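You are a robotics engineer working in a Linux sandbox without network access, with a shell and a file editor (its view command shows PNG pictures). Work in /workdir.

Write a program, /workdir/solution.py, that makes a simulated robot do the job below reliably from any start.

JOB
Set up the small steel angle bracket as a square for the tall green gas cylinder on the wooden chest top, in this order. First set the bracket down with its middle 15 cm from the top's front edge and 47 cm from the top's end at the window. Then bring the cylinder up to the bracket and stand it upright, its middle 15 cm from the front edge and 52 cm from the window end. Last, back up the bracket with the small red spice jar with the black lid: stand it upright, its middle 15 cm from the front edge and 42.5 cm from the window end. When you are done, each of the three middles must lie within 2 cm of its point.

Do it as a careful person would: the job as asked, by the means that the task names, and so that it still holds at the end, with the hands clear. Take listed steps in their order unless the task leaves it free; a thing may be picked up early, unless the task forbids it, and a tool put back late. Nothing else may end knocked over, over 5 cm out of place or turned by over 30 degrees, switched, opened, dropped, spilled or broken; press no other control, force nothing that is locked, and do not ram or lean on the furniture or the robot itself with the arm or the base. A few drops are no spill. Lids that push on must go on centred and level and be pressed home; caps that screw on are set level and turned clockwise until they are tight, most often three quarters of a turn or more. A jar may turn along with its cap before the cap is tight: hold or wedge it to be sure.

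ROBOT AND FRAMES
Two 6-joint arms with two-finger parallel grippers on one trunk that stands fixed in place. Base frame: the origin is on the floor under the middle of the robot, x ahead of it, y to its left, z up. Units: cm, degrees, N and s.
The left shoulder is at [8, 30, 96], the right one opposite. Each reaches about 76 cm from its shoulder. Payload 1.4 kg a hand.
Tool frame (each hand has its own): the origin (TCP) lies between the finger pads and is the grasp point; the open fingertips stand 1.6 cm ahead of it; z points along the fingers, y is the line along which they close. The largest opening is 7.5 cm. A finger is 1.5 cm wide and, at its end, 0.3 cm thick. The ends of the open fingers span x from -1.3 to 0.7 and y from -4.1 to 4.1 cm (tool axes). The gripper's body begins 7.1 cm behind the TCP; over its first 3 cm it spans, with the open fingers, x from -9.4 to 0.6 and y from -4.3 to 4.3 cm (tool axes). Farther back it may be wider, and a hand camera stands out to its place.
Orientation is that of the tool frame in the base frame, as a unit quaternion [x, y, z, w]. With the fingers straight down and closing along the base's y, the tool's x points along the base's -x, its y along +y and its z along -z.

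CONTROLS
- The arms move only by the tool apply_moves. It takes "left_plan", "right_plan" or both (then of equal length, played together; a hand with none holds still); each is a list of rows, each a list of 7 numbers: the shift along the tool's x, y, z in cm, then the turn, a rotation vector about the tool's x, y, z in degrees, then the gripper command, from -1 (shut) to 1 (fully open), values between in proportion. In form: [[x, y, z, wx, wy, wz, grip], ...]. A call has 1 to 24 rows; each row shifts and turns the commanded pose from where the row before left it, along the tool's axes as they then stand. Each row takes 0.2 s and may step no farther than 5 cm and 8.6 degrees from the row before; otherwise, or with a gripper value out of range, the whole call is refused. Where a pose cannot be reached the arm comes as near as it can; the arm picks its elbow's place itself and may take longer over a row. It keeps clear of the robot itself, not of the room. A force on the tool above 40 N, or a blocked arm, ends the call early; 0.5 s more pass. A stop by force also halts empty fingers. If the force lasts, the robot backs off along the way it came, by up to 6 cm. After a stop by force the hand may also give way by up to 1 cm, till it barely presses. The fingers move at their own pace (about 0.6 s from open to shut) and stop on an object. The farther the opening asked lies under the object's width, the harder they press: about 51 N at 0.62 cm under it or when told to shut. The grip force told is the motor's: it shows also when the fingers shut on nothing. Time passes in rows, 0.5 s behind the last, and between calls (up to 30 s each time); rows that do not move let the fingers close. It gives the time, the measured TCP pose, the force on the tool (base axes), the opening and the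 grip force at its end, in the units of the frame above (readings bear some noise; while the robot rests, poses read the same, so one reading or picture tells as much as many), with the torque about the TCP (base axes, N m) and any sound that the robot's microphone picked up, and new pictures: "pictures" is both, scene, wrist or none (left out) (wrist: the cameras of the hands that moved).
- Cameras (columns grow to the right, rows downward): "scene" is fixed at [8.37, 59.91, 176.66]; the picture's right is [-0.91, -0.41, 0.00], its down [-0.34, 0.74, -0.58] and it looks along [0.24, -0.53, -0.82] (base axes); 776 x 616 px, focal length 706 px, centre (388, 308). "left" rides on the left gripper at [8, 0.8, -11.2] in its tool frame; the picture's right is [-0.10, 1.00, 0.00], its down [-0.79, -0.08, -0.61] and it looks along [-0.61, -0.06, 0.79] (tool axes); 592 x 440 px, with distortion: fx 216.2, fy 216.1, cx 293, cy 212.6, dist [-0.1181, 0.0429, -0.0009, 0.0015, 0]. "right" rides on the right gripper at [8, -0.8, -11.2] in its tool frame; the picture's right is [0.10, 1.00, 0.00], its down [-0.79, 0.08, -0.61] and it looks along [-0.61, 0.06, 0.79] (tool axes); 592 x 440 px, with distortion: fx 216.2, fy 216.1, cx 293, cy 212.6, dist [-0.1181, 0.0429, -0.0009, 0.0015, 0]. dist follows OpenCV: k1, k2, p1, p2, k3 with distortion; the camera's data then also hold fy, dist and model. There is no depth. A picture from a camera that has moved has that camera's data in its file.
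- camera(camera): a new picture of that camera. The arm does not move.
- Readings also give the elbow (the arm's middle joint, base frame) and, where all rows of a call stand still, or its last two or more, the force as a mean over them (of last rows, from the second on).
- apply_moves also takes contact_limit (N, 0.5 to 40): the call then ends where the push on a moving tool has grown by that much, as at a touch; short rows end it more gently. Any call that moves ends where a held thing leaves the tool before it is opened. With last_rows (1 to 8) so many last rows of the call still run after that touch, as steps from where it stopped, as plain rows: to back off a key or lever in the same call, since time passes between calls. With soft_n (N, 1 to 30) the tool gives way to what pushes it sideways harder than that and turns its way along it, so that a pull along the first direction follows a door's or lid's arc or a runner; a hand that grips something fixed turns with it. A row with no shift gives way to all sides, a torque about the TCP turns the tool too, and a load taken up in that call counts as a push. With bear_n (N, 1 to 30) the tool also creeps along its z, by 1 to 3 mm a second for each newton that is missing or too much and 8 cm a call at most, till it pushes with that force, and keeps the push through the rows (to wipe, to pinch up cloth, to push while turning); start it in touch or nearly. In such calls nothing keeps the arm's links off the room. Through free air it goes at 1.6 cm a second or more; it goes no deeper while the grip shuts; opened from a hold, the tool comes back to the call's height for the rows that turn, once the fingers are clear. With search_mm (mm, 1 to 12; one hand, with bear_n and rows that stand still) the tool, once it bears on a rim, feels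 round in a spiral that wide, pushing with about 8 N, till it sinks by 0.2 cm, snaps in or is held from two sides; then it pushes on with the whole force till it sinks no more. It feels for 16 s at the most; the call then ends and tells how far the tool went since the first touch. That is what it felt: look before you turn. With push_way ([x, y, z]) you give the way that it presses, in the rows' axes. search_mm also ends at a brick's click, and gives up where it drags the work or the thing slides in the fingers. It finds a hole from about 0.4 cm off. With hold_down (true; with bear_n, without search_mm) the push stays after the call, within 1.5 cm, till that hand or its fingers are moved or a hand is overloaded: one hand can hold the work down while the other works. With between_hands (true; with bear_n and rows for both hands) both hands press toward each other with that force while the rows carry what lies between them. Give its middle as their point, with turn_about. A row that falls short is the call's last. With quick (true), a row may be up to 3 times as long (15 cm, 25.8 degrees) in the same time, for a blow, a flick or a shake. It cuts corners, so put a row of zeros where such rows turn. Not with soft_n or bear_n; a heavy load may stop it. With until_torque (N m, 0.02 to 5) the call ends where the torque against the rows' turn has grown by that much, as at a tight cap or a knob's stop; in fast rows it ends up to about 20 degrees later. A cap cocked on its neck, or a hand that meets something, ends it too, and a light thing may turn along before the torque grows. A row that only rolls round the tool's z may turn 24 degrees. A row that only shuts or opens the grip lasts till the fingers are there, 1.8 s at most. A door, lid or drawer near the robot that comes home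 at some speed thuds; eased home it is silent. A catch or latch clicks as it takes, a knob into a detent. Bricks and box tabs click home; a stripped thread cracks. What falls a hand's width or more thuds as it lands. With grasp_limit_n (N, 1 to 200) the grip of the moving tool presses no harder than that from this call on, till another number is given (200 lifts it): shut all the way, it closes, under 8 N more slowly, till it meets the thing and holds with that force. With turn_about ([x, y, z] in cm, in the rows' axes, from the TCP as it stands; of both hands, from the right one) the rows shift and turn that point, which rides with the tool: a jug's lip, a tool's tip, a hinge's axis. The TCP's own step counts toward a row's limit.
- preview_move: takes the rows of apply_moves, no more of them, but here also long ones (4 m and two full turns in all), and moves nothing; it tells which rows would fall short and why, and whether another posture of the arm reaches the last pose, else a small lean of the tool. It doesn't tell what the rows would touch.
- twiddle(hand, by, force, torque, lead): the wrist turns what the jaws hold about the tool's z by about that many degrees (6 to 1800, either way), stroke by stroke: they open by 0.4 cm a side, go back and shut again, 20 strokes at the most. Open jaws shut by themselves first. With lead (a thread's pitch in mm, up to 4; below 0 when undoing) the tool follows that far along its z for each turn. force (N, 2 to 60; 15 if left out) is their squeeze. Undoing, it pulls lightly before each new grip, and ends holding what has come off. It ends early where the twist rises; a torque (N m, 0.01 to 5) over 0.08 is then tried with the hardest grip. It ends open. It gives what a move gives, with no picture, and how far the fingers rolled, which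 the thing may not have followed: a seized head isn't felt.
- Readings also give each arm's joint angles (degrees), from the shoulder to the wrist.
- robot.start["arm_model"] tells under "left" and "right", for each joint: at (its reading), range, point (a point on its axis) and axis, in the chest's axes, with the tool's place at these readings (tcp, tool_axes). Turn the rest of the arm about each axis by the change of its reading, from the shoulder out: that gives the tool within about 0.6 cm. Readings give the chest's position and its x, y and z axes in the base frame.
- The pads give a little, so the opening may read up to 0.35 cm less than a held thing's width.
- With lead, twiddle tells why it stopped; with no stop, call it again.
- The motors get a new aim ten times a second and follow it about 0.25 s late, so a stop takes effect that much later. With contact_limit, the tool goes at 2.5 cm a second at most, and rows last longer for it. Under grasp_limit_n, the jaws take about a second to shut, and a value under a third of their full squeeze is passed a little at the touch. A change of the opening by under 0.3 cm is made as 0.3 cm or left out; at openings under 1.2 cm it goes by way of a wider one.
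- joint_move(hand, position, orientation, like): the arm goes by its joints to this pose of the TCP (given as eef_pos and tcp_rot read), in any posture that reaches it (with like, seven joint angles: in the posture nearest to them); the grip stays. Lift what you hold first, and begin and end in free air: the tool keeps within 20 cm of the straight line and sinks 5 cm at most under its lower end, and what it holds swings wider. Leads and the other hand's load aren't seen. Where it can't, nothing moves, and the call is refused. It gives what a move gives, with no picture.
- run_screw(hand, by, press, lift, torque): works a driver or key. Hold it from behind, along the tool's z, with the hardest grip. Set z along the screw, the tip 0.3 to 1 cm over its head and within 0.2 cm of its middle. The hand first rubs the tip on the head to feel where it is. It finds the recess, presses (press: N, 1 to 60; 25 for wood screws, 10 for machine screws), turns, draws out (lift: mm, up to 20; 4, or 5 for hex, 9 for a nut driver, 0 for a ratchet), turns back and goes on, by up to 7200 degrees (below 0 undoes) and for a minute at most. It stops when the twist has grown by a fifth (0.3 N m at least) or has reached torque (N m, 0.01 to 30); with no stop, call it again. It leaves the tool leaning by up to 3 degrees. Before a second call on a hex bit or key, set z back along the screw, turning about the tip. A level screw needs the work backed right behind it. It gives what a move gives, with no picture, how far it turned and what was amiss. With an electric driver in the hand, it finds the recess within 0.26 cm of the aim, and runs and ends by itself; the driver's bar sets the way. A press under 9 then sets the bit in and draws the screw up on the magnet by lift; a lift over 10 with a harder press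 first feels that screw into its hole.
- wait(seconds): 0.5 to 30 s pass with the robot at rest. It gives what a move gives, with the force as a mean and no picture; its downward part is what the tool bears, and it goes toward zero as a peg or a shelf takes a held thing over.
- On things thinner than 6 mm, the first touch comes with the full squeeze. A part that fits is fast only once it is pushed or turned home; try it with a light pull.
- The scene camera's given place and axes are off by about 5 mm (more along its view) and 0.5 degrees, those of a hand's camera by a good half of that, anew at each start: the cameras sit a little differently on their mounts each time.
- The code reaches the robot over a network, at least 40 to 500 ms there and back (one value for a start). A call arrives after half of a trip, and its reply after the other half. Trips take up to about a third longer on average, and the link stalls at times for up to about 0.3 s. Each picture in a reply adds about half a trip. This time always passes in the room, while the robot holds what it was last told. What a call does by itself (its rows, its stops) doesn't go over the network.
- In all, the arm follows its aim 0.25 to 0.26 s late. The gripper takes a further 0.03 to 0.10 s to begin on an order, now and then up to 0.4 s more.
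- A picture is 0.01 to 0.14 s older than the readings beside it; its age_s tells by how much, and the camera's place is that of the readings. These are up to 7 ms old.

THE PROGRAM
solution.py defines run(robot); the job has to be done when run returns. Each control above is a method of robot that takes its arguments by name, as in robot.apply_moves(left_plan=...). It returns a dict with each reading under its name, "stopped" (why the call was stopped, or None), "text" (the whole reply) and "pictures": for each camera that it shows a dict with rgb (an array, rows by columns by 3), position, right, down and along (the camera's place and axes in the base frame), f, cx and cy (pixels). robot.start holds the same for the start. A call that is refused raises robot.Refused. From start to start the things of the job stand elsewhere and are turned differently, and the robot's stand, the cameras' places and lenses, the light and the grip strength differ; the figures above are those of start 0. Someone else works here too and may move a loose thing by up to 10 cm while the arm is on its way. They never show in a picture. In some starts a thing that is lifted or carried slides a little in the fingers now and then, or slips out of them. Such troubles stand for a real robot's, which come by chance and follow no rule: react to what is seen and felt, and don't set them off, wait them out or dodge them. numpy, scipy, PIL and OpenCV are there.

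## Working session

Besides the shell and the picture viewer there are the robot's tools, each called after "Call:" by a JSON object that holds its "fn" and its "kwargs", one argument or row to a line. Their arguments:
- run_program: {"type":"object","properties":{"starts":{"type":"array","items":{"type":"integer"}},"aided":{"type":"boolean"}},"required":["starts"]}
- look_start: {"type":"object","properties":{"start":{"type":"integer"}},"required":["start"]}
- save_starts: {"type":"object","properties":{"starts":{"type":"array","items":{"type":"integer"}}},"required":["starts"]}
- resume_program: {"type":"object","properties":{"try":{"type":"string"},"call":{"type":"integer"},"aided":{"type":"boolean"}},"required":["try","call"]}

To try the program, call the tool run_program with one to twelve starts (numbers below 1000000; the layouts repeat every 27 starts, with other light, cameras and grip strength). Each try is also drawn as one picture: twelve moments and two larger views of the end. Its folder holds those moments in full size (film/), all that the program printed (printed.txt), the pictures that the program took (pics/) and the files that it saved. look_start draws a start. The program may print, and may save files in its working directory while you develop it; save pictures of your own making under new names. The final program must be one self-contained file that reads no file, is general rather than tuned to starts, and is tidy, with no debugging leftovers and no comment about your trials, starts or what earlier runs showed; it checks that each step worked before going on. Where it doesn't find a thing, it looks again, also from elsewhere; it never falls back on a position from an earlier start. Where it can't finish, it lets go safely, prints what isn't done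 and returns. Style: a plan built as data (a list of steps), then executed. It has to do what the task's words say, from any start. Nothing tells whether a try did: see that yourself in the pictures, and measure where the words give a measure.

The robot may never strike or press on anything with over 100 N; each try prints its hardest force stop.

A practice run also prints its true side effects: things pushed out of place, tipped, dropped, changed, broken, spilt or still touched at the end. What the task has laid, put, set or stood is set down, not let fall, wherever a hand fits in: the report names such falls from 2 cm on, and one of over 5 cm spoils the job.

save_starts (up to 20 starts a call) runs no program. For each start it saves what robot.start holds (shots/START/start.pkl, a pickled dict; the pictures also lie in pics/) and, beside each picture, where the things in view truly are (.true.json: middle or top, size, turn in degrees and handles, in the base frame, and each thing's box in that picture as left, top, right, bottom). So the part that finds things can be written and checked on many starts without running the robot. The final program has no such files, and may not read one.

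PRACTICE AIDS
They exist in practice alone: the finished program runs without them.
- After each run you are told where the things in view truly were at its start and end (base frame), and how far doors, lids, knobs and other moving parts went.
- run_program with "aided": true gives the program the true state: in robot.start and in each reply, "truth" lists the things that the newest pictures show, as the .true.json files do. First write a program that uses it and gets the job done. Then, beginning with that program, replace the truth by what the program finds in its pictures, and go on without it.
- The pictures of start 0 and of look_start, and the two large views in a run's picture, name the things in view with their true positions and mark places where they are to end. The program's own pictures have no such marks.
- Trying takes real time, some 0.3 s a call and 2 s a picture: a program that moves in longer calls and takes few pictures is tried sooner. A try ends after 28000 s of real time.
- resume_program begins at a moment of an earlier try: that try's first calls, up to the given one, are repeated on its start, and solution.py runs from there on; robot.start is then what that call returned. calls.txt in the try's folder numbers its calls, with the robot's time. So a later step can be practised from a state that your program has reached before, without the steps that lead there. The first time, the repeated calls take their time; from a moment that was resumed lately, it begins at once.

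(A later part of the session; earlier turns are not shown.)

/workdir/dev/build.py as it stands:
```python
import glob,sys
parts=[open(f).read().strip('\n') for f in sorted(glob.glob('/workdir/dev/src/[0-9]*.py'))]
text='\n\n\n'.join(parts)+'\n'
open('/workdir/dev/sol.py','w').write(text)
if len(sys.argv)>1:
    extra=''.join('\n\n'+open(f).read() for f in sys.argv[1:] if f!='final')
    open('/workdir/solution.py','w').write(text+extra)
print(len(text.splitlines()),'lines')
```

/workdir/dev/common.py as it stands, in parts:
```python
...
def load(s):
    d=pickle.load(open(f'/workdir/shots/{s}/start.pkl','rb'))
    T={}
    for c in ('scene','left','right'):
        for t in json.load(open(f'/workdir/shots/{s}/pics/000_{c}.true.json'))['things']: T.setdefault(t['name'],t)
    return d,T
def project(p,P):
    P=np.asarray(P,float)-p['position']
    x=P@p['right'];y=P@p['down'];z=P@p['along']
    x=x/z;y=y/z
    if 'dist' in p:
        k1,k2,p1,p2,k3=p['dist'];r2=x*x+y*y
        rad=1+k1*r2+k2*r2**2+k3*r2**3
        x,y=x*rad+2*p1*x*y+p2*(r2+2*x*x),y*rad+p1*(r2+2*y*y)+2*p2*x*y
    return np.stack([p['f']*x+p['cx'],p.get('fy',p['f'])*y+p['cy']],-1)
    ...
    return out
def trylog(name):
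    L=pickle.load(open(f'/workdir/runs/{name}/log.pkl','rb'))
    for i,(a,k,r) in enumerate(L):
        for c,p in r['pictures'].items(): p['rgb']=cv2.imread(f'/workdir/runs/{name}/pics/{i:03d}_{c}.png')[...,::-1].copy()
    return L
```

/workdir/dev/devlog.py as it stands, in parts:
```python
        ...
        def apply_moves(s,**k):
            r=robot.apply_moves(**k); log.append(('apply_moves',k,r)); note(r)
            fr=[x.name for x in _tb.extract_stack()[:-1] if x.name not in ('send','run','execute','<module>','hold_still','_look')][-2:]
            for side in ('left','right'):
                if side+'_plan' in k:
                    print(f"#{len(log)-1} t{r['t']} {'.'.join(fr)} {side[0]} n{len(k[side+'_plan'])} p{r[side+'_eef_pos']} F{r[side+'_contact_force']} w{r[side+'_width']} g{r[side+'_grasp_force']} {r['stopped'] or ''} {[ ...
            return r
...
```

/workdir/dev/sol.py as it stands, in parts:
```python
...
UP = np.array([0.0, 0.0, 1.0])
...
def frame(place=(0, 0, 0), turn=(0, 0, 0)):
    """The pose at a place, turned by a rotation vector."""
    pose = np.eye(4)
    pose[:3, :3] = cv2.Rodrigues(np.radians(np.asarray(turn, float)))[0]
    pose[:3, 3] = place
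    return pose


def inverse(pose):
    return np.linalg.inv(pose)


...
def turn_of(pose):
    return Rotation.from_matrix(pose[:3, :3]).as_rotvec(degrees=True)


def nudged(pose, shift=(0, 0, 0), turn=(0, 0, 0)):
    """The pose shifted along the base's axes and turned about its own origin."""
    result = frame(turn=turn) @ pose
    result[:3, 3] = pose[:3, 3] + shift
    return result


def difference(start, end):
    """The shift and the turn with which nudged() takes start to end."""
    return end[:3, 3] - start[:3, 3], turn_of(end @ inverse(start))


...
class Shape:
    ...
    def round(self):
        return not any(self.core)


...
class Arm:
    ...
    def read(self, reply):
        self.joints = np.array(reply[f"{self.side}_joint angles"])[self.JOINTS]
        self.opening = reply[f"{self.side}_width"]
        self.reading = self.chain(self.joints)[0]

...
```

```bash
cd /workdir/runs; head -70 007_start3/trace.txt | cut -c1-260; ls 007_start3/pics | head -70 | tr '\n' ' '; grep -n blocked 006_start3/trace.txt 005_start3/trace.txt
```

```text
#1 t1.6 prepare.move l n5 p[26.76, 30.19, 97.27] F[1.8, 0.1, -0.5] w7.5 g0.2  
#2 t3.2 prepare.move r n5 p[26.62, -29.98, 97.04] F[0.5, 0.0, -1.9] w7.5 g0.1  
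#3 t4.6 prepare.move l n4 p[22.29, 32.05, 102.29] F[1.6, 0.8, 1.9] w7.5 g0.0  
#4 t6.0 prepare.move r n4 p[22.36, -32.03, 102.64] F[2.0, -2.2, 3.3] w7.5 g0.0  
#5 t6.8 _run_code.prepare l n1 p[22.29, 32.05, 102.28] F[1.1, 0.7, 1.9] w7.5 g0.0  
#5 t6.8 _run_code.prepare r n1 p[22.35, -32.04, 102.64] F[1.0, -0.3, 1.7] w7.5 g0.1  
#6 t8.0 survey.look l n1 p[22.28, 32.05, 102.28] F[2.7, 0.3, 1.9] w7.5 g0.1  
#6 t8.0 survey.look r n1 p[22.35, -32.04, 102.64] F[0.9, -0.9, 1.9] w7.5 g0.0  
      lerr[0.53 -0.84 -0.69][0.65 4.09 0.30] rerr[0.61 -1.04 -0.24][-0.00 1.25 2.58]
      cyli e[-0.01 -0.05 0.00] @[52.0, 12.9, 98.2] jar e[-0.02 -0.14 0.05] @[49.3, -22.6, 92.2] brac e[-0.07 -0.06 0.00] y-2 @[45.5, -14.6, 90.0] knob e[-0.10 -0.12 0.00]
#7 t11.3 approach.set_opening r n4 p[22.33, -32.12, 102.62] F[1.5, 0.9, 0.8] w3.8 g0.1  
#8 t14.0 travel.move r n10 p[41.04, -15.26, 98.26] F[-2.7, -2.2, -0.9] w3.8 g0.1  
#9 t14.8 approach.look r n1 p[41.04, -15.26, 98.27] F[-2.2, -2.2, -1.6] w3.8 g0.1  
      rerr[0.46 -1.63 -0.40][-2.10 1.70 2.41]
      cyli e[-0.01 0.02 0.00] @[52.0, 12.9, 98.2] jar e[-0.02 -0.14 0.05] @[49.3, -22.6, 92.2] brac e[0.09 -0.04 0.00] y0 @[45.5, -14.6, 90.0]
#10 t16.9 approach.move r n6 p[43.82, -14.3, 95.51] F[-2.4, -0.7, -0.2] w3.8 g0.1  
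#11 t17.8 approach.look r n1 p[43.83, -14.31, 95.51] F[-3.5, 0.1, -0.7] w3.8 g0.0  
      rerr[0.46 -1.47 -0.32][-2.22 1.50 2.59]
      cyli e[-0.04 0.07 0.00] @[52.0, 12.9, 98.2] jar e[0.00 -0.12 0.05] @[49.3, -22.6, 92.2] brac e[0.12 -0.07 0.00] y2 @[45.5, -14.6, 90.0]
#12 t20.1 approach.move r n7 p[46.71, -13.98, 91.03] F[-0.8, -0.7, 0.4] w3.8 g0.0  
#13 t20.9 approach.look r n1 p[46.71, -13.98, 91.03] F[-1.9, -0.5, 0.6] w3.8 g0.0  
      rerr[0.48 -1.49 -0.33][-2.10 1.56 2.57]
      cyli e[-0.05 -0.06 0.00] @[52.0, 12.9, 98.2] jar e[-0.06 -0.15 0.05] @[49.3, -22.6, 92.2] brac e[0.24 -0.03 0.00] y-0 @[45.5, -14.6, 90.0]
#14 t22.9 grip.set_opening r n4 p[46.71, -13.98, 91.03] F[-1.8, 0.1, 0.4] w1.91 g49.6  
#15 t24.4 carry.move r n4 p[46.8, -14.01, 91.73] F[-0.9, 0.1, -1.4] w1.91 g49.9  
#16 t25.2 check_hold.look r n1 p[46.8, -14.01, 91.73] F[-1.0, -0.4, -2.6] w1.91 g50.1  
      rerr[0.51 -1.48 -0.36][-2.10 1.57 2.57] hold[0.99 0.00 0.11] lean2.2 under0.63
      cyli e[0.05 0.12 0.00] @[52.0, 12.9, 98.2] jar e[-0.05 -0.15 0.05] @[49.3, -22.6, 92.2] brac e[0.20 -0.09 -0.01] y2 @[45.6, -14.6, 90.7]
#17 t26.6 carry.move r n2 p[46.94, -13.95, 93.04] F[3.8, 2.2, 1.1] w1.91 g50.4  
#18 t27.4 check_hold.look r n1 p[46.94, -13.96, 93.04] F[4.7, 1.3, 0.5] w1.91 g49.5  
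      rerr[0.47 -1.47 -0.41][-2.25 1.64 2.41] hold[0.99 0.00 0.11] lean0.6 under1.94
      cyli e[0.01 0.01 0.00] @[52.0, 12.9, 98.2] jar e[-0.06 -0.13 0.05] @[49.3, -22.6, 92.2] brac e[0.21 -0.01 0.05] y2 TILT2 @[45.7, -14.6, 91.9]
#19 t30.0 carry.move r n8 p[50.36, -8.86, 93.0] F[-5.0, -4.2, -1.6] w1.91 g49.9  
#20 t30.8 check_hold.look r n1 p[50.36, -8.86, 93.01] F[-4.3, -2.9, -0.4] w1.91 g50.5  
      rerr[0.56 -1.71 -0.43][-2.52 1.69 2.06] hold[1.69 0.00 -0.25] lean28.5 under1.23
      cyli e[-0.04 0.00 0.00] @[52.0, 12.9, 98.2] jar e[-0.11 -0.18 0.05] @[49.3, -22.6, 92.2] brac e[-0.60 -0.13 -0.13] y2 TILT3 @[49.2, -9.6, 91.9]
#21 t34.4 carry.move r n13 p[54.03, -3.26, 93.89] F[0.1, -0.8, 1.6] w1.91 g50.1  
#22 t35.2 check_hold.look r n1 p[54.03, -3.26, 93.89] F[0.3, -0.2, 2.9] w1.91 g50.2  
      rerr[0.85 -1.53 -0.80][-3.88 1.70 1.23] hold[1.69 0.00 -0.25] lean0.1 under1.58
      cyli e[-0.08 -0.03 0.00] @[52.0, 12.9, 98.2] jar e[-0.05 -0.10 0.05] @[49.3, -22.6, 92.2] brac? e[-0.51 -0.02 -0.32] y1 TILT32 @[53.7, -3.8, 91.9]
#23 t37.0 let_go.move r n4 p[54.09, -3.13, 93.97] F[-1.5, -0.2, 9.7] w1.91 g50.0  
#24 t38.6 let_go.set_opening r n4 p[54.09, -3.12, 93.96] F[-3.2, -2.7, 9.0] w3.5 g0.1  
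#25 t41.2 let_go.move r n10 p[46.03, -3.14, 95.25] F[3.6, 2.3, -0.7] w3.5 g0.1  
#26 t44.6 travel.move r n14 p[21.19, -30.98, 102.2] F[0.0, 1.7, -3.0] w3.5 g0.0  
#27 t45.5 survey.look l n1 p[22.21, 31.96, 102.13] F[1.5, 0.8, 1.6] w7.5 g0.0  
#27 t45.5 survey.look r n1 p[21.19, -30.98, 102.2] F[0.0, 2.9, -1.8] w3.5 g0.0  
      lerr[0.51 -0.86 -0.77][0.56 4.19 0.40] rerr[0.48 -0.96 -0.16][-0.38 1.42 2.51]
      cyli e[-0.02 -0.02 0.00] @[52.0, 12.9, 98.2] jar e[-0.02 -0.13 0.05] @[49.3, -22.6, 92.2] brac e[-8.39 -18.65 0.00] y1 TILT90 @[57.7, -4.8, 90.0] knob e[-0.02 -0.16 0.00]
#28 t49.6 approach.set_opening r n4 p[21.18, -30.99, 102.25] F[0.2, 1.3, -1.4] w6.99 g0.0  
#29 t52.0 travel.move r n9 p[42.08, -23.37, 99.96] F[-3.7, -1.1, -2.5] w6.99 g0.1  
#30 t52.9 approach.look r n1 p[42.07, -23.36, 99.97] F[-2.3, -1.2, -1.9] w6.99 g0.0  
      rerr[0.49 -1.33 -0.55][-2.13 1.82 1.85]
      cyli e[-0.01 0.09 0.00] @[52.0, 12.9, 98.2] jar e[-0.02 -0.17 0.05] @[49.3, -22.6, 92.2] brac e[-0.01 -0.06 0.00] y179 TILT90 @[57.7, -4.8, 90.0]
#31 t55.6 approach.move r n6 p[45.63, -23.16, 97.47] F[-3.7, -0.2, -1.5] w6.99 g0.0  
#32 t56.4 approach.look r n1 p[45.63, -23.16, 97.48] F[-3.5, 0.1, -1.2] w6.99 g0.0  
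      rerr[0.54 -1.13 -0.61][-2.16 1.85 2.17]
      cyli e[-0.01 0.02 0.00] @[52.0, 12.9, 98.2] jar e[0.04 -0.01 0.05] @[49.3, -22.6, 92.2] brac e[0.02 -0.07 0.00] y179 TILT90 @[57.7, -4.8, 90.0]
#33 t58.6 approach.move r n6 p[49.22, -22.37, 94.49] F[-4.2, -0.5, -0.3] w6.99 g0.0  
#34 t59.4 approach.look r n1 p[49.22, -22.37, 94.49] F[-4.9, -0.3, -0.2] w6.99 g0.1  
      rerr[0.49 -1.20 -0.63][-2.17 1.86 1.98]
      cyli e[-0.05 0.02 0.00] @[52.0, 12.9, 98.2] jar e[-0.13 0.02 0.05] @[49.3, -22.6, 92.2] brac e[-0.01 -0.05 0.00] y178 TILT90 @[57.7, -4.8, 90.0]
#35 t61.3 grip.set_opening r n4 p[49.31, -22.33, 94.52] F[-3.8, 0.0, -0.5] w4.26 g49.9  
#36 t62.7 carry.move r n4 p[49.3, -22.38, 95.08] F[-1.6, 0.9, -2.6] w4.26 g50.2  
#37 t63.5 check_hold.look r n1 p[49.3, -22.36, 95.09] F[-0.1, 0.2, -2.5] w4.26 g49.8  
      rerr[0.51 -1.22 -0.62][-2.09 1.87 2.13] hold[1.18 0.00 1.18] lean0.7 under0.53
      cyli e[-0.07 0.05 0.00] @[52.0, 12.9, 98.2] jar e[-0.14 -0.04 0.01] TILT1 @[49.3, -22.5, 92.8] brac e[0.06 -0.08 0.00] y178 TILT90 @[57.7, -4.8, 90.0]
#38 t64.9 carry.move r n2 p[49.3, -22.37, 95.93] F[-0.2, 0.1, -3.0] w4.26 g49.8  
#39 t65.7 check_hold.look r n1 p[49.31, -22.37, 95.94] F[0.5, -0.1, -3.7] w4.26 g50.1  
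      rerr[0.54 -1.21 -0.58][-2.07 1.76 2.14] hold[1.18 -0.00 1.18] lean0.7 under1.36
      cyli e[-0.07 0.04 0.00] @[52.0, 12.9, 98.2] jar e[-0.14 -0.04 0.04] TILT1 @[49.3, -22.5, 93.6] brac e[0.07 -0.08 0.00] y179 TILT90 @[57.7, -4.8, 90.0]
000_left.json 000_left.png 000_right.json 000_right.png 000_scene.json 000_scene.png 006_left.json 006_left.png 006_right.json 006_right.png 006_scene.json 006_scene.png 007_left.json 007_left.png 007_right.json 007_right.png 007_scene.json 007_scene.png 011_right.json 011_right.png 011_scene.json 011_scene.png 013_right.json 013_right.png 013_scene.json 013_scene.png 015_right.json 015_right.png 015_scene.json 015_scene.png 018_right.json 018_right.png 018_scene.json 018_scene.png 020_right.json 020_right.png 020_scene.json 020_scene.png 022_right.json 022_right.png 022_scene.json 022_scene.png 024_right.json 024_right.png 024_scene.json 024_scene.png 030_left.json 030_left.png 030_right.json 030_right.png 030_scene.json 030_scene.png 034_right.json 034_right.png 034_scene.json 034_scene.png 036_right.json 036_right.png 036_scene.json 036_scene.png 038_right.json 038_right.png 038_scene.json 038_scene.png 041_right.json 041_right.png 041_scene.json 041_scene.png 043_right.json 043_right.png grep: 006_start3/trace.txt: No such file or directory
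grep: 005_start3/trace.txt: No such file or directory
```

```bash
cd /workdir/runs; ls 005_start3 006_start3; grep -n -B14 -A12 blocked 006_start3/printed.txt | cut -c1-250 | head -90
```

```text
005_start3:
calls.txt
film
film.png
pics
printed.txt
solution.py

006_start3:
calls.txt
film
film.png
pics
printed.txt
solution.py
1-Trying again: the angle bracket has left the fingers.
2:Trying again: the left hand was stopped: stopped in row 6 (left hand): the arm was blocked; the commanded pose is now the measured one.
3-Done: the bracket, the cylinder and the jar stand at their points.
```

```bash
cd /workdir/dev; python - <<'E'
import re
s=open('common.py').read()
i=s.index('def trylog')
s=s[:i]+'''def trylog(name,rgb=True):
    import glob
    L=pickle.load(open(f'/workdir/runs/{name}/log.pkl','rb'))
    nums=iter(sorted({os.path.basename(f).split('_')[0] for f in glob.glob(f'/workdir/runs/{name}/pics/*.png')},key=int))
    for i,(a,k,r) in enumerate(L):
        if not r['pictures']: continue
        n=next(nums,None)
        for c,p in r['pictures'].items():
            p['file']=f'/workdir/runs/{name}/pics/{n}_{c}.png'
            if rgb and n is not None: p['rgb']=cv2.imread(p['file'])[...,::-1].copy()
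    return L
'''
open('common.py','w').write(s)
from common import *
import json
for nm in ('007_start0','007_start3'):
    L=trylog(nm,False)
    bad=0
    for i,(a,k,r) in enumerate(L):
        for c,p in r['pictures'].items():
            try:
                j=json.load(open(p['file'].replace('.png','.json')))
                if np.abs(np.array(j['position'])-p['position']).max()>0.02: bad+=1
            except Exception as e: bad+=1
    print(nm,len(L),bad)
print(L[23][2]['text'])
E
python build.py; python lag.py 007_start0 left
```

```text
007_start0 85 0
007_start3 226 0
t: 37.0
left_eef_pos: [22.22, 31.99, 102.15]
left_tcp_rot: [0.088, 0.965, -0.021, 0.245]
left_contact_force: [0.2, 0.8, 0.9]
left_wrist_torque: [0.0, 0.0, -0.03]
left_width: 7.5
left_grasp_force: 0.1
left_joint angles: [-12.3, -38.5, 0.0, 121.8, 70.1, 79.6, -20.2]
left_elbow: [-8.1, 26.91, 116.71]
right_eef_pos: [54.09, -3.13, 93.97]
right_tcp_rot: [0.02, 0.825, 0.023, 0.564]
right_contact_force: [-1.5, -0.2, 9.7]
right_wrist_torque: [-0.2, 2.01, 0.16]
right_width: 1.91
right_grasp_force: 50.0
right_joint angles: [37.7, 27.9, 0.0, 104.4, -16.4, 123.9, 18.8]
right_elbow: [17.31, -21.2, 119.31]
right joints allow a turn about the tool's z of: [100.0, -140.0]
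chest position: [-0.04, 0.02, 96.0]
chest axes: [[1.0, 0.0, 0.0002], [0.0, 1.0, 0.0], [-0.0002, 0.0, 1.0]]
1163 lines
  1 dq [  0.  -19.6  -2.   14.3   0.1  -0.1] lag [ 0.08 -0.57 -0.54  0.45  0.06  0.21] cart [ 0.03 -0.03  0.42] w 7.5 F [-1.  -0.7 -2. ]
  3 dq [-12.5 -27.1   5.    1.9 -10.4 -19. ] lag [-0.11 -0.22  0.27  0.55 -0.39 -0.38] cart [-0.29 -0.12 -0.15] w 7.5 F [-0.2 -1.2  1.1]
 30 dq [ 35.7  14.4   6.6 -51.7   8.1  20.2] lag [ 0.14  0.39 -0.03 -0.12  0.31  0.25] cart [ 0.08 -0.05 -0.16] w 7.5 F [ 0.7  1.   2.2]
 32 dq [-0.1  9.4 -0.8 -7.5  0.4  0.3] lag [-0.18  0.48 -1.05 -0.23 -0.12 -0.12] cart [ 0.48 -0.1   0.55] w 7.5 F [-3.6  0.8 -2. ]
 34 dq [-0.2 11.  -4.4 -8.   0.1  0.1] lag [-0.29  0.52 -0.78 -0.47 -0.34 -0.43] cart [ 0.5  -0.05  0.36] w 7.5 F [-3.4  0.5 -1.3]
 36 dq [-0.1  0.1  0.  -0.1 -0.3 -0.2] lag [-0.16  0.42 -0.76 -0.22 -0.08 -0.29] cart [ 0.41 -0.05  0.34] w 5.69 F [-1.4  1.2  0. ]
 37 dq [ 0.   0.1 -2.1  4.4  0.   0. ] lag [-0.22 -0.48 -1.4  -1.26 -0.14 -0.29] cart [ 0.85 -0.2   1.77] w 5.69 F [-2.2  0.2 -5.8]
 39 dq [ 0.  -0.3 -0.2  1.   0.   0. ] lag [-0.21 -1.95 -1.57 -1.97 -0.07 -0.24] cart [ 0.96 -0.24  3.17] w 5.69 F [ 1.2 -0.6 -6.7]
 41 dq [-0.1 -1.2  0.   2.5 -0.1 -0.1] lag [-0.05 -2.43 -2.13 -3.95  0.03 -0.31] cart [ 1.55 -0.58  4.54] w 5.69 F [ 1.6 -0.9 -6. ]
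 43 dq [ 0.1 -2.6  1.1  0.   0.   0. ] lag [-0.09 -2.38 -1.51 -6.42  0.11 -0.12] cart [ 1.84 -0.67  4.89] w 5.69 F [ 3.5 -1.6 -4.5]
 45 dq [ 5.4  9.3 -9.7 -0.7  0.8 -0.4] lag [ 0.19 -1.37 -2.85 -6.63  0.07 -0.43] cart [ 2.14 -1.27  5.47] w 5.69 F [-4.   2.6 -8.1]
 47 dq [  4.7  13.7 -16.3   1.4  -1.2  -0.9] lag [-0.03 -1.66 -2.81 -5.81 -0.03 -0.36] cart [ 1.77 -1.1   5.64] w 5.69 F [-4.9  4.6 -9.8]
 49 dq [ 0.1  0.5  0.   0.  -0.1  0.6] lag [ 0.25 -1.73 -1.72 -6.88  0.32  0.34] cart [ 1.65 -1.27  5.2 ] w 5.69 F [-1.2  1.2 -4.2]
 51 dq [ 0.1  0.1  0.   0.1  0.4  0.5] lag [ 0.07 -1.72 -1.59 -6.21 -0.21  0.38] cart [ 1.51 -1.17  4.83] w 5.69 F [-0.6  1.3 -5.5]
 53 dq [ 0.   0.7  2.8 -3.  -0.7  0. ] lag [ 0.02 -1.39 -1.5  -6.18  0.    0.36] cart [ 1.67 -1.15  4.43] w 5.69 F [-2.8  2.3 -5.3]
 55 dq [ 0.  -0.6 -0.6 -5.4  0.   0. ] lag [ 0.09 -0.83 -0.84 -0.88  0.11  0.37] cart [ 0.27 -0.28  1.71] w 7.29 F [-0.5 -0.2 -2.1]
 56 dq [ -0.3 -18.8  11.2   4.7  -0.3  -0.1] lag [-0.03 -0.71  0.46  0.66 -0.05  0.26] cart [-0.36  0.22 -0.05] w 7.29 F [ 2.9 -2.1  1.5]
 57 dq [-42.8 -31.6  11.5  61.2  -6.8 -16.4] lag [-0.22  0.1   0.15  0.35 -0.12 -0.47] cart [-0.17  0.04 -0.14] w 7.29 F [ 0.8 -0.4  2. ]
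 84 dq [-0.1  0.   0.2  0.1 -0.1  0. ] lag [-0.11  0.03 -0.01  0.2  -0.07 -0.47] cart [-0.07  0.04 -0.02] w 7.29 F [ 0.5  0.8  0.7]
(array([-0.01,  0.01, -0.02]), array([-0.03,  0.07, -0.01]))
```

```bash
cd /workdir/runs; grep -n "stopped\|blocked" 007_start3/trace.txt | head; cat 007_start3/printed.txt | uniq -c | head; cat 005_start3/printed.txt; python - <<'E'
import glob,json,numpy as np
for nm in ('005_start3','006_start3'):
    print(nm)
    for f in sorted(glob.glob(f'/workdir/runs/{nm}/pics/*_left.json')):
        j=json.load(open(f)); 
        R=np.c_[j['right'],j['down'],j['along']]
        Rm=np.array([[-0.10,1,0],[-0.79,-0.08,-0.61],[-0.61,-0.06,0.79]]).T
        T=R@np.linalg.inv(Rm); p=np.array(j['position'])-T@np.array([8,0.8,-11.2])
        print(f.split('/')[-1],np.round(p,1),'tilt',round(np.degrees(np.arccos(-T[2,2]/np.linalg.norm(T[:,2]))),1),'head',round(np.degrees(np.arctan2(T[1,2],T[0,2]))), j.get('t'))
E
cat 006_start3/calls.txt | sed -n 25,75p | tr '\n' ';'
```

```text
      1 Trying again: the angle bracket has left the fingers.
     22 Trying again: the angle bracket is out of sight.
      1 Not done: the angle bracket at 15 cm from the front edge and 47 cm from the window end.
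      1 Not done: the gas cylinder at 15 cm from the front edge and 52 cm from the window end.
      1 Not done: the spice jar at 15 cm from the front edge and 42.5 cm from the window end.
Trying again: the angle bracket has left the fingers.
Trying again: the left hand does not settle at the gas cylinder.
Trying again: the left hand was stopped: stopped in row 2 (left hand): the arm was blocked; the commanded pose is now the measured one.
Done: the bracket, the cylinder and the jar stand at their points.
005_start3
000_left.json [30.8 30.1 88.4] tilt 0.7 head 10 None
006_left.json [ 22.2  31.8 102.3] tilt 29.0 head -9 None
007_left.json [ 22.2  31.8 102.3] tilt 29.0 head -9 None
034_left.json [ 22.2  31.8 102.2] tilt 28.9 head -10 None
038_left.json [ 44.   15.3 105.9] tilt 63.4 head -23 None
040_left.json [ 47.6  13.6 104.2] tilt 64.4 head -23 None
042_left.json [ 51.9  12.2 101.8] tilt 64.5 head -23 None
044_left.json [ 52.1  12.2 102. ] tilt 65.0 head -23 None
046_left.json [ 51.9  12.5 101.3] tilt 64.3 head -23 None
051_left.json [ 21.3  33.6 102.7] tilt 32.2 head -9 None
055_left.json [ 44.1  15.1 105.9] tilt 63.5 head -22 None
057_left.json [ 47.7  13.7 104.1] tilt 64.3 head -23 None
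059_left.json [ 51.8  12.3 101.6] tilt 64.4 head -23 None
062_left.json [ 51.6  12.4 101.7] tilt 62.4 head -23 None
064_left.json [ 51.6  12.5 101.8] tilt 62.3 head -23 None
066_left.json [ 51.   12.7 101.9] tilt 61.3 head -23 None
068_left.json [ 50.2  13.  101.9] tilt 60.4 head -23 None
070_left.json [ 49.9  13.1 103. ] tilt 62.8 head -23 None
072_left.json [ 50.9   7.2 104.3] tilt 63.9 head -28 None
074_left.json [ 53.2   0.8 104. ] tilt 63.0 head -34 None
080_left.json [ 21.9  33.2 103.2] tilt 33.9 head -9 None
102_left.json [ 21.9  33.2 103.1] tilt 33.7 head -9 None
006_start3
000_left.json [30.8 30.1 88.4] tilt 0.7 head 10 None
006_left.json [ 22.2  32.  102.1] tilt 28.7 head -10 None
007_left.json [ 22.2  32.  102.1] tilt 28.7 head -10 None
034_left.json [ 22.1  32.  102.1] tilt 28.6 head -10 None
038_left.json [ 43.9  15.1 105.9] tilt 63.6 head -23 None
040_left.json [ 47.7  13.6 104.3] tilt 64.4 head -23 None
042_left.json [ 51.9  12.2 101.7] tilt 64.5 head -23 None
045_left.json [ 51.6  12.3 101.8] tilt 62.4 head -23 None
047_left.json [ 51.5  12.4 101.8] tilt 61.8 head -23 None
049_left.json [ 51.   12.6 101.9] tilt 61.4 head -23 None
051_left.json [ 50.2  12.9 102. ] tilt 60.7 head -23 None
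053_left.json [ 49.7  13.1 103. ] tilt 62.6 head -23 None
055_left.json [ 50.9   7.1 104.3] tilt 64.7 head -28 None
057_left.json [ 53.1   0.6 104.1] tilt 63.5 head -33 None
063_left.json [ 22.   33.5 103. ] tilt 33.7 head -9 None
087_left.json [ 21.9  33.5 102.9] tilt 33.6 head -9 None
25 39.6 s apply_moves;26 40.4 s apply_moves;27 42.1 s apply_moves;28 43.8 s apply_moves;29 46.5 s apply_moves;30 50.0 s apply_moves;31 50.8 s apply_moves;32 54.0 s apply_moves;33 56.8 s apply_moves;34 57.6 s apply_moves;35 59.8 s apply_moves;36 60.6 s apply_moves;37 62.9 s apply_moves;38 63.7 s apply_moves;39 65.7 s apply_moves;40 67.1 s apply_moves;41 67.9 s apply_moves;42 69.5 s apply_moves;43 70.4 s apply_moves;44 72.0 s apply_moves;45 72.8 s apply_moves;46 74.4 s apply_moves;47 75.2 s apply_moves;48 76.8 s apply_moves;49 77.6 s apply_moves;50 80.2 s apply_moves;51 81.0 s apply_moves;52 83.7 s apply_moves;53 84.5 s apply_moves;54 87.2 s apply_moves;55 88.8 s apply_moves;56 91.4 s apply_moves;57 94.8 s apply_moves;58 95.7 s apply_moves;59 98.5 s apply_moves;60 100.9 s apply_moves;61 101.8 s apply_moves;62 103.9 s apply_moves;63 104.7 s apply_moves;64 107.1 s apply_moves;65 107.9 s apply_moves;66 110.0 s apply_moves;67 111.4 s apply_moves;68 112.2 s apply_moves;69 113.6 s apply_moves;70 114.4 s apply_moves;71 117.9 s apply_moves;72 118.7 s apply_moves;73 122.2 s apply_moves;74 123.0 s apply_moves;75 125.7 s apply_moves;
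```

```bash
cd /workdir/dev; cat > ex3.py <<'E'
def run(robot):
    np.set_printoptions(precision=2,suppress=True,linewidth=220,sign=' ')
    import pickle
    start=robot.start
    if 'arm_model' not in start: print(start.keys())
    def rd(r):
        p=frame(r['left_eef_pos']); p[:3,:3]=Rotation.from_quat(r['left_tcp_rot']).as_matrix(); return p
    S={'cmd':rd(start),'r':start}
    print('start',start['left_eef_pos'],start['left_width'],start['left_joint angles'])
    def go(shift,turn,n,tag='',**k):
        end=nudged(S['cmd'],shift,turn); rows=[]; here=S['cmd']
        for i in range(1,n+1):
            p=nudged(S['cmd'],np.array(shift)*i/n,np.array(turn)*i/n); st=inverse(here)@p; here=p
            rows.append([*st[:3,3].tolist(),*turn_of(st).tolist(),-1])
        r=robot.apply_moves(left_plan=rows,**k); t0=S['r']['t']; S['r']=r
        d=difference(rd(r),end)
        print(tag,n,f"dt{r['t']-t0:.1f}",'p',r['left_eef_pos'],'lag',d[0],f'{np.linalg.norm(d[0]):.2f}',d[1],f'{np.linalg.norm(d[1]):.1f}','F',r['left_contact_force'],'T',r['left_wrist_torque'],r['stopped'] or '')
        S['cmd']=rd(r) if r['stopped'] else end
        return r
    def lift():
        R=S['cmd'][:3,:3]; ax=R[:,1]; fw=np.cross(ax,UP)*np.sign(np.cross(ax,UP)@R[:,2]); ax=np.cross(fw,UP)
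        return go(UP*6.3+fw*1.6,ax*9,8,'lift')
    lift()
    go((0,0,0),(0,0,0),10,'still')
    for i in range(5): go((0,0,0.3),(0,0,0),4,'up')
    for i in range(5):
        r=go((1.2,-1.5,0),(0,0,0),6,'fwd')
        if r['stopped']: go((0,0,0),(0,0,0),3,'still'); lift()
    go((0,0,0),(0,0,0),10,'still')
    for i in range(4):
        r=go((0,0,-0.4),(0,0,0),6,'down')
        if r['stopped']: go((0,0,0),(0,0,0),3,'still'); lift()
    for i in range(4):
        r=go((0,0,0.4),(0,0,0),6,'up')
        if r['stopped']: go((0,0,0),(0,0,0),3,'still'); lift()
    print(r['text'])
E
python build.py ex3.py; ls ../runs/006_start3/pics | tr '\n' ' ' | cut -c1-900
```

```text
1163 lines
000_left.json 000_left.png 000_right.json 000_right.png 000_scene.json 000_scene.png 006_left.json 006_left.png 006_right.json 006_right.png 006_scene.json 006_scene.png 007_left.json 007_left.png 007_right.json 007_right.png 007_scene.json 007_scene.png 011_right.json 011_right.png 011_scene.json 011_scene.png 013_right.json 013_right.png 013_scene.json 013_scene.png 015_right.json 015_right.png 015_scene.json 015_scene.png 017_right.json 017_right.png 017_scene.json 017_scene.png 020_right.json 020_right.png 020_scene.json 020_scene.png 022_right.json 022_right.png 022_scene.json 022_scene.png 024_right.json 024_right.png 024_scene.json 024_scene.png 026_right.json 026_right.png 026_scene.json 026_scene.png 028_right.json 028_right.png 028_scene.json 028_scene.png 034_left.json 034_left.png 034_right.json 034_right.png 034_scene.json 034_scene.png 038_left.json 038_left.png 038_scene.j
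```

Call:
{"fn": "resume_program", "kwargs": {
  "try": "006_start3",
  "call": 39,
  "aided": true
}}

```text
start 3: the program ran to its end; ended at 116 s after 27 calls; force stops 0; side effects: gas cylinder is still touched; picture: runs/008_start3/film.png
truly, at the start (base frame, cm): angle bracket middle [45.5, -14.6, 90.0], turned -167.0 degrees; canning chest top top [55.0, 0.0, 88.5], turned -90.0 degrees; soda gas cylinder middle [52.0, 12.9, 98.2], turned 9.0 degrees; paprika jar middle [49.3, -22.6, 92.2], turned 179.0 degrees; spare wooden knob middle [48.0, 29.6, 89.8], turned 90.0 degrees; right canning chest top drawer middle [48.3, -25.0, 69.3], slid to 0.0 (shut 0.0, open 17.5); left canning chest top drawer middle [48.3, 25.0, 69.3], slid to 0.0 (shut 0.0, open 17.5)
truly, at the end (base frame, cm): angle bracket middle [52.5, -3.1, 90.0], turned 178.0 degrees; canning chest top top [55.0, 0.0, 88.5], turned -90.0 degrees; soda gas cylinder middle [57.0, 6.2, 101.3], turned 8.0 degrees; paprika jar middle [49.3, -22.6, 92.2], turned 179.0 degrees; spare wooden knob middle [48.0, 29.6, 89.8], turned 90.0 degrees; left canning chest top drawer middle [48.3, 25.0, 69.3], slid to 0.0 (shut 0.0, open 17.5); right canning chest top drawer middle [48.3, -25.0, 69.3], slid to 0.0 (shut 0.0, open 17.5)
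truly, parts that move: right canning chest top drawer slides from 0 (shut) to 175 (open) mm: 0 at the start, 0 to 0 on the way, 0 at the end; left canning chest top drawer slides from 0 (shut) to 175 (open) mm: 0 at the start, 0 to 0 on the way, 0 at the end
0. -0. -0.] 0.0 F [-1.1, 0.6, -0.7] T [-0.02, 0.05, -0.02] 
lift 8 dt2.2 p [57.98, 5.27, 103.43] lag [ 1.02 -0.55  4.71] 4.85 [-2.9  -6.95 -0.09] 7.5 F [-7.0, 2.8, -9.7] T [-0.1, -0.07, 0.04] 
down 6 dt2.3 p [57.2, 5.61, 101.74] lag [ 1.8  -0.89  6.  ] 6.33 [ -4.42 -10.25  -0.03] 11.2 F [-1.0, 0.5, -2.4] T [-0.03, 0.06, 0.02] stopped in row 6 (left hand): the arm was blocked; the commanded pose is now the measured one
still 3 dt1.2 p [57.21, 5.61, 101.74] lag [-0.01  0.    0.  ] 0.01 [-0.1   0.02 -0.05] 0.1 F [-0.5, 1.0, -1.4] T [-0.04, 0.07, -0.02] 
lift 8 dt2.2 p [57.72, 5.42, 103.41] lag [ 0.95 -0.43  4.63] 4.75 [-2.8  -6.45 -0.1 ] 7.0 F [-2.3, 0.8, -8.4] T [-0.1, -0.09, 0.03] 
down 6 dt1.8 p [57.74, 5.44, 103.4] lag [ 0.93 -0.45  4.24] 4.37 [-2.8  -6.45 -0.1 ] 7.0 F [0.8, 0.3, -6.2] T [-0.07, -0.03, 0.04] 
up 6 dt2.3 p [56.86, 5.82, 101.63] lag [ 1.81 -0.83  6.41] 6.71 [ -4.38 -10.1   -0.02] 11.0 F [-1.2, 0.4, -1.9] T [-0.01, 0.05, -0.01] stopped in row 6 (left hand): the arm was blocked; the commanded pose is now the measured one
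still 3 dt1.2 p [56.87, 5.83, 101.63] lag [-0.01 -0.01  0.  ] 0.01 [-0.08  0.12 -0.06] 0.2 F [-0.4, 0.6, -0.4] T [-0.01, 0.0, -0.01] 
lift 8 dt2.3 p [57.38, 5.59, 103.46] lag [ 0.95 -0.39  4.47] 4.59 [-2.73 -6.3   0.07] 6.9 F [-6.3, 2.8, -10.8] T [-0.1, -0.14, 0.0] 
up 6 dt1.8 p [57.45, 5.55, 103.9] lag [ 0.88 -0.35  4.43] 4.53 [-2.6  -5.96 -0.04] 6.5 F [-2.8, 2.0, -9.9] T [-0.12, -0.14, 0.01] 
up 6 dt1.8 p [57.47, 5.56, 104.42] lag [ 0.86 -0.36  4.31] 4.41 [-2.56 -5.91  0.13] 6.4 F [-3.3, 2.1, -8.9] T [-0.15, -0.17, 0.0] 
up 6 dt1.8 p [57.42, 5.57, 104.8] lag [ 0.91 -0.37  4.33] 4.44 [-2.66 -5.95  0.05] 6.5 F [-3.2, 1.8, -8.9] T [-0.09, -0.16, -0.03] 
t: 115.5
left_eef_pos: [57.42, 5.57, 104.8]
left_tcp_rot: [0.175, 0.857, -0.094, 0.476]
left_contact_force: [-3.2, 1.8, -8.9]
left_wrist_torque: [-0.09, -0.16, -0.03]
left_width: 5.7
left_grasp_force: 49.8
left_joint angles: [26.1, 26.4, 0.0, 73.7, 21.9, 92.9, 1.5]
left_elbow: [18.3, 24.01, 119.71]
right_eef_pos: [21.21, -31.0, 102.3]
right_tcp_rot: [-0.055, 0.964, 0.02, 0.258]
right_contact_force: [0.4, 0.2, -0.6]
right_wrist_torque: [0.02, -0.03, -0.03]
right_width: 3.5
right_grasp_force: 0.2
right_joint angles: [-8.9, -42.6, 0.0, 123.1, 70.5, 81.8, -13.4]
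right_elbow: [-9.69, -27.5, 115.39]
left joints allow a turn about the tool's z of: [120.0, -110.0]
chest position: [-0.01, 0.02, 96.0]
chest axes: [[1.0, 0.0, -0.0001], [0.0, 1.0, 0.0], [0.0001, 0.0, 1.0]]
stops so far: 3
```

```bash
cd /workdir/runs; cat 008_start3/printed.txt | head -32
```

```text
start [51.94, 12.28, 101.76] 5.7 [20.4, 6.5, 0.0, 111.1, -1.9, 88.0, 0.1]
lift 8 dt2.2 p [51.86, 12.35, 102.27] lag [ 1.56 -0.68  5.79] 6.03 [-3.72 -9.56  0.14] 10.3 F [-4.5, 1.0, -8.8] T [-0.03, -0.19, -0.01] 
still 10 dt2.6 p [51.87, 12.34, 102.28] lag [ 1.55 -0.67  5.78] 6.02 [-3.72 -9.56  0.14] 10.3 F [-3.3, 1.5, -7.8] T [-0.06, -0.16, 0.0] 
up 4 dt1.4 p [51.94, 12.24, 102.6] lag [ 1.48 -0.57  5.76] 5.97 [-3.67 -9.31  0.13] 10.0 F [-2.6, 0.7, -8.7] T [-0.09, -0.16, -0.03] 
up 4 dt1.4 p [51.94, 12.25, 102.78] lag [ 1.48 -0.58  5.88] 6.09 [-3.81 -9.55  0.08] 10.3 F [-2.9, 1.2, -8.3] T [-0.03, -0.16, -0.03] 
up 4 dt1.4 p [51.97, 12.25, 102.99] lag [ 1.45 -0.58  5.97] 6.17 [-3.85 -9.7   0.07] 10.4 F [-1.6, 1.2, -8.7] T [0.02, -0.19, -0.02] 
up 4 dt1.4 p [52.05, 12.26, 103.4] lag [ 1.37 -0.59  5.86] 6.05 [-3.81 -9.55  0.08] 10.3 F [-2.1, 0.6, -8.5] T [-0.06, -0.15, -0.04] 
up 4 dt1.6 p [52.04, 12.23, 103.53] lag [ 1.38 -0.56  6.03] 6.21 [-3.85 -9.7   0.07] 10.4 F [-2.2, -0.2, -9.0] T [-0.03, -0.19, 0.01] 
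fwd 6 dt1.8 p [53.21, 10.96, 104.04] lag [ 1.41 -0.79  5.52] 5.75 [-3.85 -9.02  0.24] 9.8 F [-4.6, 2.5, -8.1] T [-0.03, -0.14, -0.04] 
fwd 6 dt1.8 p [54.41, 9.47, 104.0] lag [ 1.41 -0.8   5.56] 5.79 [-4.02 -9.08  0.27] 9.9 F [-5.2, 2.4, -8.9] T [-0.05, -0.14, -0.08] 
fwd 6 dt1.8 p [55.67, 7.98, 103.88] lag [ 1.35 -0.81  5.68] 5.89 [-4.25 -9.03  0.39] 10.0 F [-4.7, 3.3, -8.3] T [-0.06, -0.18, -0.05] 
fwd 6 dt1.8 p [56.93, 6.59, 103.77] lag [ 1.29 -0.92  5.79] 6.00 [-4.38 -8.84  0.41] 9.9 F [-5.4, 3.5, -9.2] T [-0.03, -0.18, -0.1] 
fwd 6 dt1.8 p [58.25, 5.05, 103.86] lag [ 1.17 -0.88  5.7 ] 5.88 [-4.53 -8.81  0.44] 9.9 F [-6.4, 3.4, -8.6] T [-0.08, -0.15, -0.05] 
still 10 dt2.6 p [58.25, 5.03, 103.87] lag [ 1.17 -0.86  5.69] 5.87 [-4.53 -8.81  0.44] 9.9 F [-4.4, 3.6, -7.5] T [-0.07, -0.15, -0.09] 
down 6 dt1.8 p [58.25, 5.01, 103.85] lag [ 1.17 -0.84  5.31] 5.50 [-4.53 -8.81  0.44] 9.9 F [0.4, 1.2, -4.1] T [-0.02, -0.04, -0.05] 
down 6 dt2.3 p [57.53, 5.34, 101.84] lag [ 1.89 -1.17  6.92] 7.27 [ -6.11 -12.16   0.59] 13.6 F [-2.3, 0.1, -1.5] T [-0.03, 0.14, -0.05] stopped in row 6 (left hand): the arm was blocked; the commanded pose is now the measured one
still 3 dt1.2 p [57.54, 5.34, 101.85] lag [-0.01  0.   -0.01] 0.01 [-0. -0. -0.] 0.0 F [-1.1, 0.6, -0.7] T [-0.02, 0.05, -0.02] 
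lift 8 dt2.2 p [57.98, 5.27, 103.43] lag [ 1.02 -0.55  4.71] 4.85 [-2.9  -6.95 -0.09] 7.5 F [-7.0, 2.8, -9.7] T [-0.1, -0.07, 0.04] 
down 6 dt2.3 p [57.2, 5.61, 101.74] lag [ 1.8  -0.89  6.  ] 6.33 [ -4.42 -10.25  -0.03] 11.2 F [-1.0, 0.5, -2.4] T [-0.03, 0.06, 0.02] stopped in row 6 (left hand): the arm was blocked; the commanded pose is now the measured one
still 3 dt1.2 p [57.21, 5.61, 101.74] lag [-0.01  0.    0.  ] 0.01 [-0.1   0.02 -0.05] 0.1 F [-0.5, 1.0, -1.4] T [-0.04, 0.07, -0.02] 
lift 8 dt2.2 p [57.72, 5.42, 103.41] lag [ 0.95 -0.43  4.63] 4.75 [-2.8  -6.45 -0.1 ] 7.0 F [-2.3, 0.8, -8.4] T [-0.1, -0.09, 0.03] 
down 6 dt1.8 p [57.74, 5.44, 103.4] lag [ 0.93 -0.45  4.24] 4.37 [-2.8  -6.45 -0.1 ] 7.0 F [0.8, 0.3, -6.2] T [-0.07, -0.03, 0.04] 
up 6 dt2.3 p [56.86, 5.82, 101.63] lag [ 1.81 -0.83  6.41] 6.71 [ -4.38 -10.1   -0.02] 11.0 F [-1.2, 0.4, -1.9] T [-0.01, 0.05, -0.01] stopped in row 6 (left hand): the arm was blocked; the commanded pose is now the measured one
still 3 dt1.2 p [56.87, 5.83, 101.63] lag [-0.01 -0.01  0.  ] 0.01 [-0.08  0.12 -0.06] 0.2 F [-0.4, 0.6, -0.4] T [-0.01, 0.0, -0.01] 
lift 8 dt2.3 p [57.38, 5.59, 103.46] lag [ 0.95 -0.39  4.47] 4.59 [-2.73 -6.3   0.07] 6.9 F [-6.3, 2.8, -10.8] T [-0.1, -0.14, 0.0] 
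up 6 dt1.8 p [57.45, 5.55, 103.9] lag [ 0.88 -0.35  4.43] 4.53 [-2.6  -5.96 -0.04] 6.5 F [-2.8, 2.0, -9.9] T [-0.12, -0.14, 0.01] 
up 6 dt1.8 p [57.47, 5.56, 104.42] lag [ 0.86 -0.36  4.31] 4.41 [-2.56 -5.91  0.13] 6.4 F [-3.3, 2.1, -8.9] T [-0.15, -0.17, 0.0] 
up 6 dt1.8 p [57.42, 5.57, 104.8] lag [ 0.91 -0.37  4.33] 4.44 [-2.66 -5.95  0.05] 6.5 F [-3.2, 1.8, -8.9] T [-0.09, -0.16, -0.03] 
t: 115.5
left_eef_pos: [57.42, 5.57, 104.8]
left_tcp_rot: [0.175, 0.857, -0.094, 0.476]
left_contact_force: [-3.2, 1.8, -8.9]
```

```bash
cd /workdir/dev; python - <<'E'
s=open('ex3.py').read()
i=s.index("    lift()\n    go((0,0,0),(0,0,0),10")
s=s[:i]+'''    def relift(r):
        if r['stopped']: go((0,0,5.0),(3.2,7.5,0),8,'relift')
    lift(); go((0,0,1),(0,0,0),3,'up')
    for i in range(6): relift(go((0,0,-0.1),(0,0,0),1,'down'))
    for i in range(3): relift(go((0,0,0.2),(0,0,0),2,'up'))
    for i in range(3): relift(go((0,0,-0.2),(0,0,0),2,'down'))
    for i in range(2): relift(go((0,0,0.3),(0,0,0),3,'up'))
    for i in range(2): relift(go((0,0,-0.3),(0,0,0),4,'down'))
    relift(go((0,0,0.3),(0,0,0),12,'up'))
    relift(go((0,0,-0.5),(0,0,0),20,'down'))
    relift(go((0,0,0.5),(0,0,0),20,'up'))
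    relift(go((0,0,-1.5),(0,0,0),20,'down'))
    relift(go((0,0,1.5),(0,0,0),20,'up'))
    relift(go((0,0,-3),(0,0,0),10,'down'))
    relift(go((0,0,-2),(0,0,0),10,'down'))
    relift(go((0,0,-2),(0,0,0),10,'down'))
'''
open('ex4.py','w').write(s)
E
python build.py ex4.py; sed -n 62,72p ../runs/005_start3/calls.txt
```

```text
1163 lines
62 97.6 s apply_moves
63 99.1 s apply_moves
64 99.9 s apply_moves
65 102.5 s apply_moves
66 103.3 s apply_moves
67 106.1 s apply_moves
68 106.9 s apply_moves
69 108.8 s apply_moves
70 110.4 s apply_moves
71 113.0 s apply_moves
72 116.5 s apply_moves
```

Call:
{"fn": "resume_program", "kwargs": {
  "try": "006_start3",
  "call": 39,
  "aided": true
}}

```text
start 3: the program ran to its end; ended at 117 s after 27 calls; force stops 0; side effects: gas cylinder is still touched; picture: runs/009_start3/film.png
truly, at the start (base frame, cm): angle bracket middle [45.5, -14.6, 90.0], turned -167.0 degrees; canning chest top top [55.0, 0.0, 88.5], turned -90.0 degrees; soda gas cylinder middle [52.0, 12.9, 98.2], turned 9.0 degrees; paprika jar middle [49.3, -22.6, 92.2], turned 179.0 degrees; spare wooden knob middle [48.0, 29.6, 89.8], turned 90.0 degrees; right canning chest top drawer middle [48.3, -25.0, 69.3], slid to 0.0 (shut 0.0, open 17.5); left canning chest top drawer middle [48.3, 25.0, 69.3], slid to 0.0 (shut 0.0, open 17.5)
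truly, at the end (base frame, cm): angle bracket middle [52.5, -3.1, 90.0], turned 178.0 degrees; canning chest top top [55.0, 0.0, 88.5], turned -90.0 degrees; soda gas cylinder middle [51.2, 13.0, 98.6], turned 10.0 degrees; paprika jar middle [49.3, -22.6, 92.2], turned 179.0 degrees; spare wooden knob middle [48.0, 29.6, 89.8], turned 90.0 degrees; left canning chest top drawer middle [48.3, 25.0, 69.3], slid to 0.0 (shut 0.0, open 17.5); right canning chest top drawer middle [48.3, -25.0, 69.3], slid to 0.0 (shut 0.0, open 17.5)
truly, parts that move: right canning chest top drawer slides from 0 (shut) to 175 (open) mm: 0 at the start, 0 to 0 on the way, 0 at the end; left canning chest top drawer slides from 0 (shut) to 175 (open) mm: 0 at the start, 0 to 0 on the way, 0 at the end
 2.71 [-1.39 -4.46 -0.1 ] 4.7 F [-5.0, 2.4, -9.5] T [-0.16, -0.19, -0.04] 
up 2 dt1.0 p [50.23, 12.89, 104.35] lag [ 1.13 -0.42  2.58] 2.85 [-1.39 -4.46 -0.1 ] 4.7 F [-4.9, 2.1, -8.8] T [-0.14, -0.19, -0.04] 
up 2 dt1.0 p [50.21, 12.89, 104.61] lag [ 1.15 -0.42  2.52] 2.80 [-1.39 -4.46 -0.1 ] 4.7 F [-9.0, 4.3, -11.7] T [-0.14, -0.23, -0.06] 
up 2 dt1.0 p [50.24, 12.89, 104.76] lag [ 1.12 -0.42  2.57] 2.83 [-1.41 -4.56 -0.09] 4.8 F [-1.9, -0.4, -8.7] T [-0.1, -0.15, -0.02] 
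down 2 dt1.1 p [50.24, 12.89, 104.75] lag [ 1.12 -0.42  2.38] 2.66 [-1.41 -4.56 -0.09] 4.8 F [-3.2, 1.6, -7.3] T [-0.11, -0.11, -0.02] 
down 2 dt1.0 p [50.24, 12.89, 104.75] lag [ 1.12 -0.42  2.18] 2.49 [-1.41 -4.56 -0.09] 4.8 F [0.4, 0.0, -5.3] T [-0.07, -0.06, -0.01] 
down 2 dt1.0 p [50.25, 12.88, 104.59] lag [ 1.11 -0.41  2.14] 2.45 [-1.44 -4.71 -0.1 ] 4.9 F [2.4, 0.0, -4.0] T [-0.09, -0.07, -0.03] 
up 3 dt1.2 p [50.25, 12.87, 104.58] lag [ 1.11 -0.4   2.45] 2.72 [-1.44 -4.71 -0.1 ] 4.9 F [-3.0, 1.2, -7.7] T [-0.09, -0.11, -0.03] 
up 3 dt1.2 p [50.19, 12.89, 104.63] lag [ 1.17 -0.42  2.7 ] 2.97 [-1.56 -4.79 -0.14] 5.0 F [-3.9, 1.8, -9.1] T [-0.1, -0.15, -0.04] 
down 4 dt1.4 p [50.19, 12.86, 104.62] lag [ 1.17 -0.39  2.41] 2.71 [-1.61 -4.78 -0.04] 5.0 F [-1.2, 1.2, -6.6] T [-0.08, -0.07, -0.04] 
down 4 dt1.4 p [50.26, 12.83, 104.64] lag [ 1.1  -0.36  2.09] 2.39 [-1.39 -4.46 -0.1 ] 4.7 F [3.0, -0.2, -1.9] T [-0.07, -0.02, -0.06] 
up 12 dt3.2 p [50.27, 12.87, 104.64] lag [ 1.09 -0.4   2.39] 2.66 [-1.47 -4.6  -0.26] 4.8 F [-0.8, 0.4, -7.0] T [-0.11, -0.1, -0.03] 
down 20 dt4.6 p [50.34, 12.83, 104.5] lag [ 1.02 -0.36  2.03] 2.30 [-1.39 -4.46 -0.1 ] 4.7 F [1.8, 0.1, -3.7] T [-0.08, -0.07, -0.05] 
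up 20 dt4.6 p [50.31, 12.87, 104.47] lag [ 1.05 -0.4   2.56] 2.80 [-1.51 -4.54 -0.14] 4.8 F [-2.8, 1.0, -7.5] T [-0.11, -0.14, 0.03] 
down 20 dt4.6 p [50.27, 12.85, 103.14] lag [ 1.09 -0.38  2.39] 2.65 [-1.56 -4.79 -0.14] 5.0 F [1.9, -0.4, -3.9] T [-0.07, -0.08, -0.01] 
up 20 dt4.6 p [50.26, 12.89, 104.44] lag [ 1.1  -0.42  2.59] 2.85 [-1.59 -4.68 -0.05] 4.9 F [-4.5, 1.9, -9.8] T [-0.07, -0.17, -0.03] 
down 10 dt2.6 p [50.23, 12.83, 101.64] lag [ 1.13 -0.36  2.39] 2.67 [-1.64 -4.93 -0.04] 5.2 F [-0.2, 0.5, -4.7] T [-0.08, -0.1, -0.03] 
down 10 dt2.6 p [50.93, 12.6, 101.66] lag [ 0.43 -0.13  0.37] 0.58 [-0.35 -1.57 -0.05] 1.6 F [3.5, -0.5, 0.9] T [0.04, 0.22, -0.01] 
down 10 dt2.6 p [51.86, 12.34, 101.61] lag [-0.5   0.13 -1.58] 1.66 [ 1.02  2.28 -0.31] 2.5 F [1.2, -0.6, 3.7] T [0.06, 0.22, 0.01]
```

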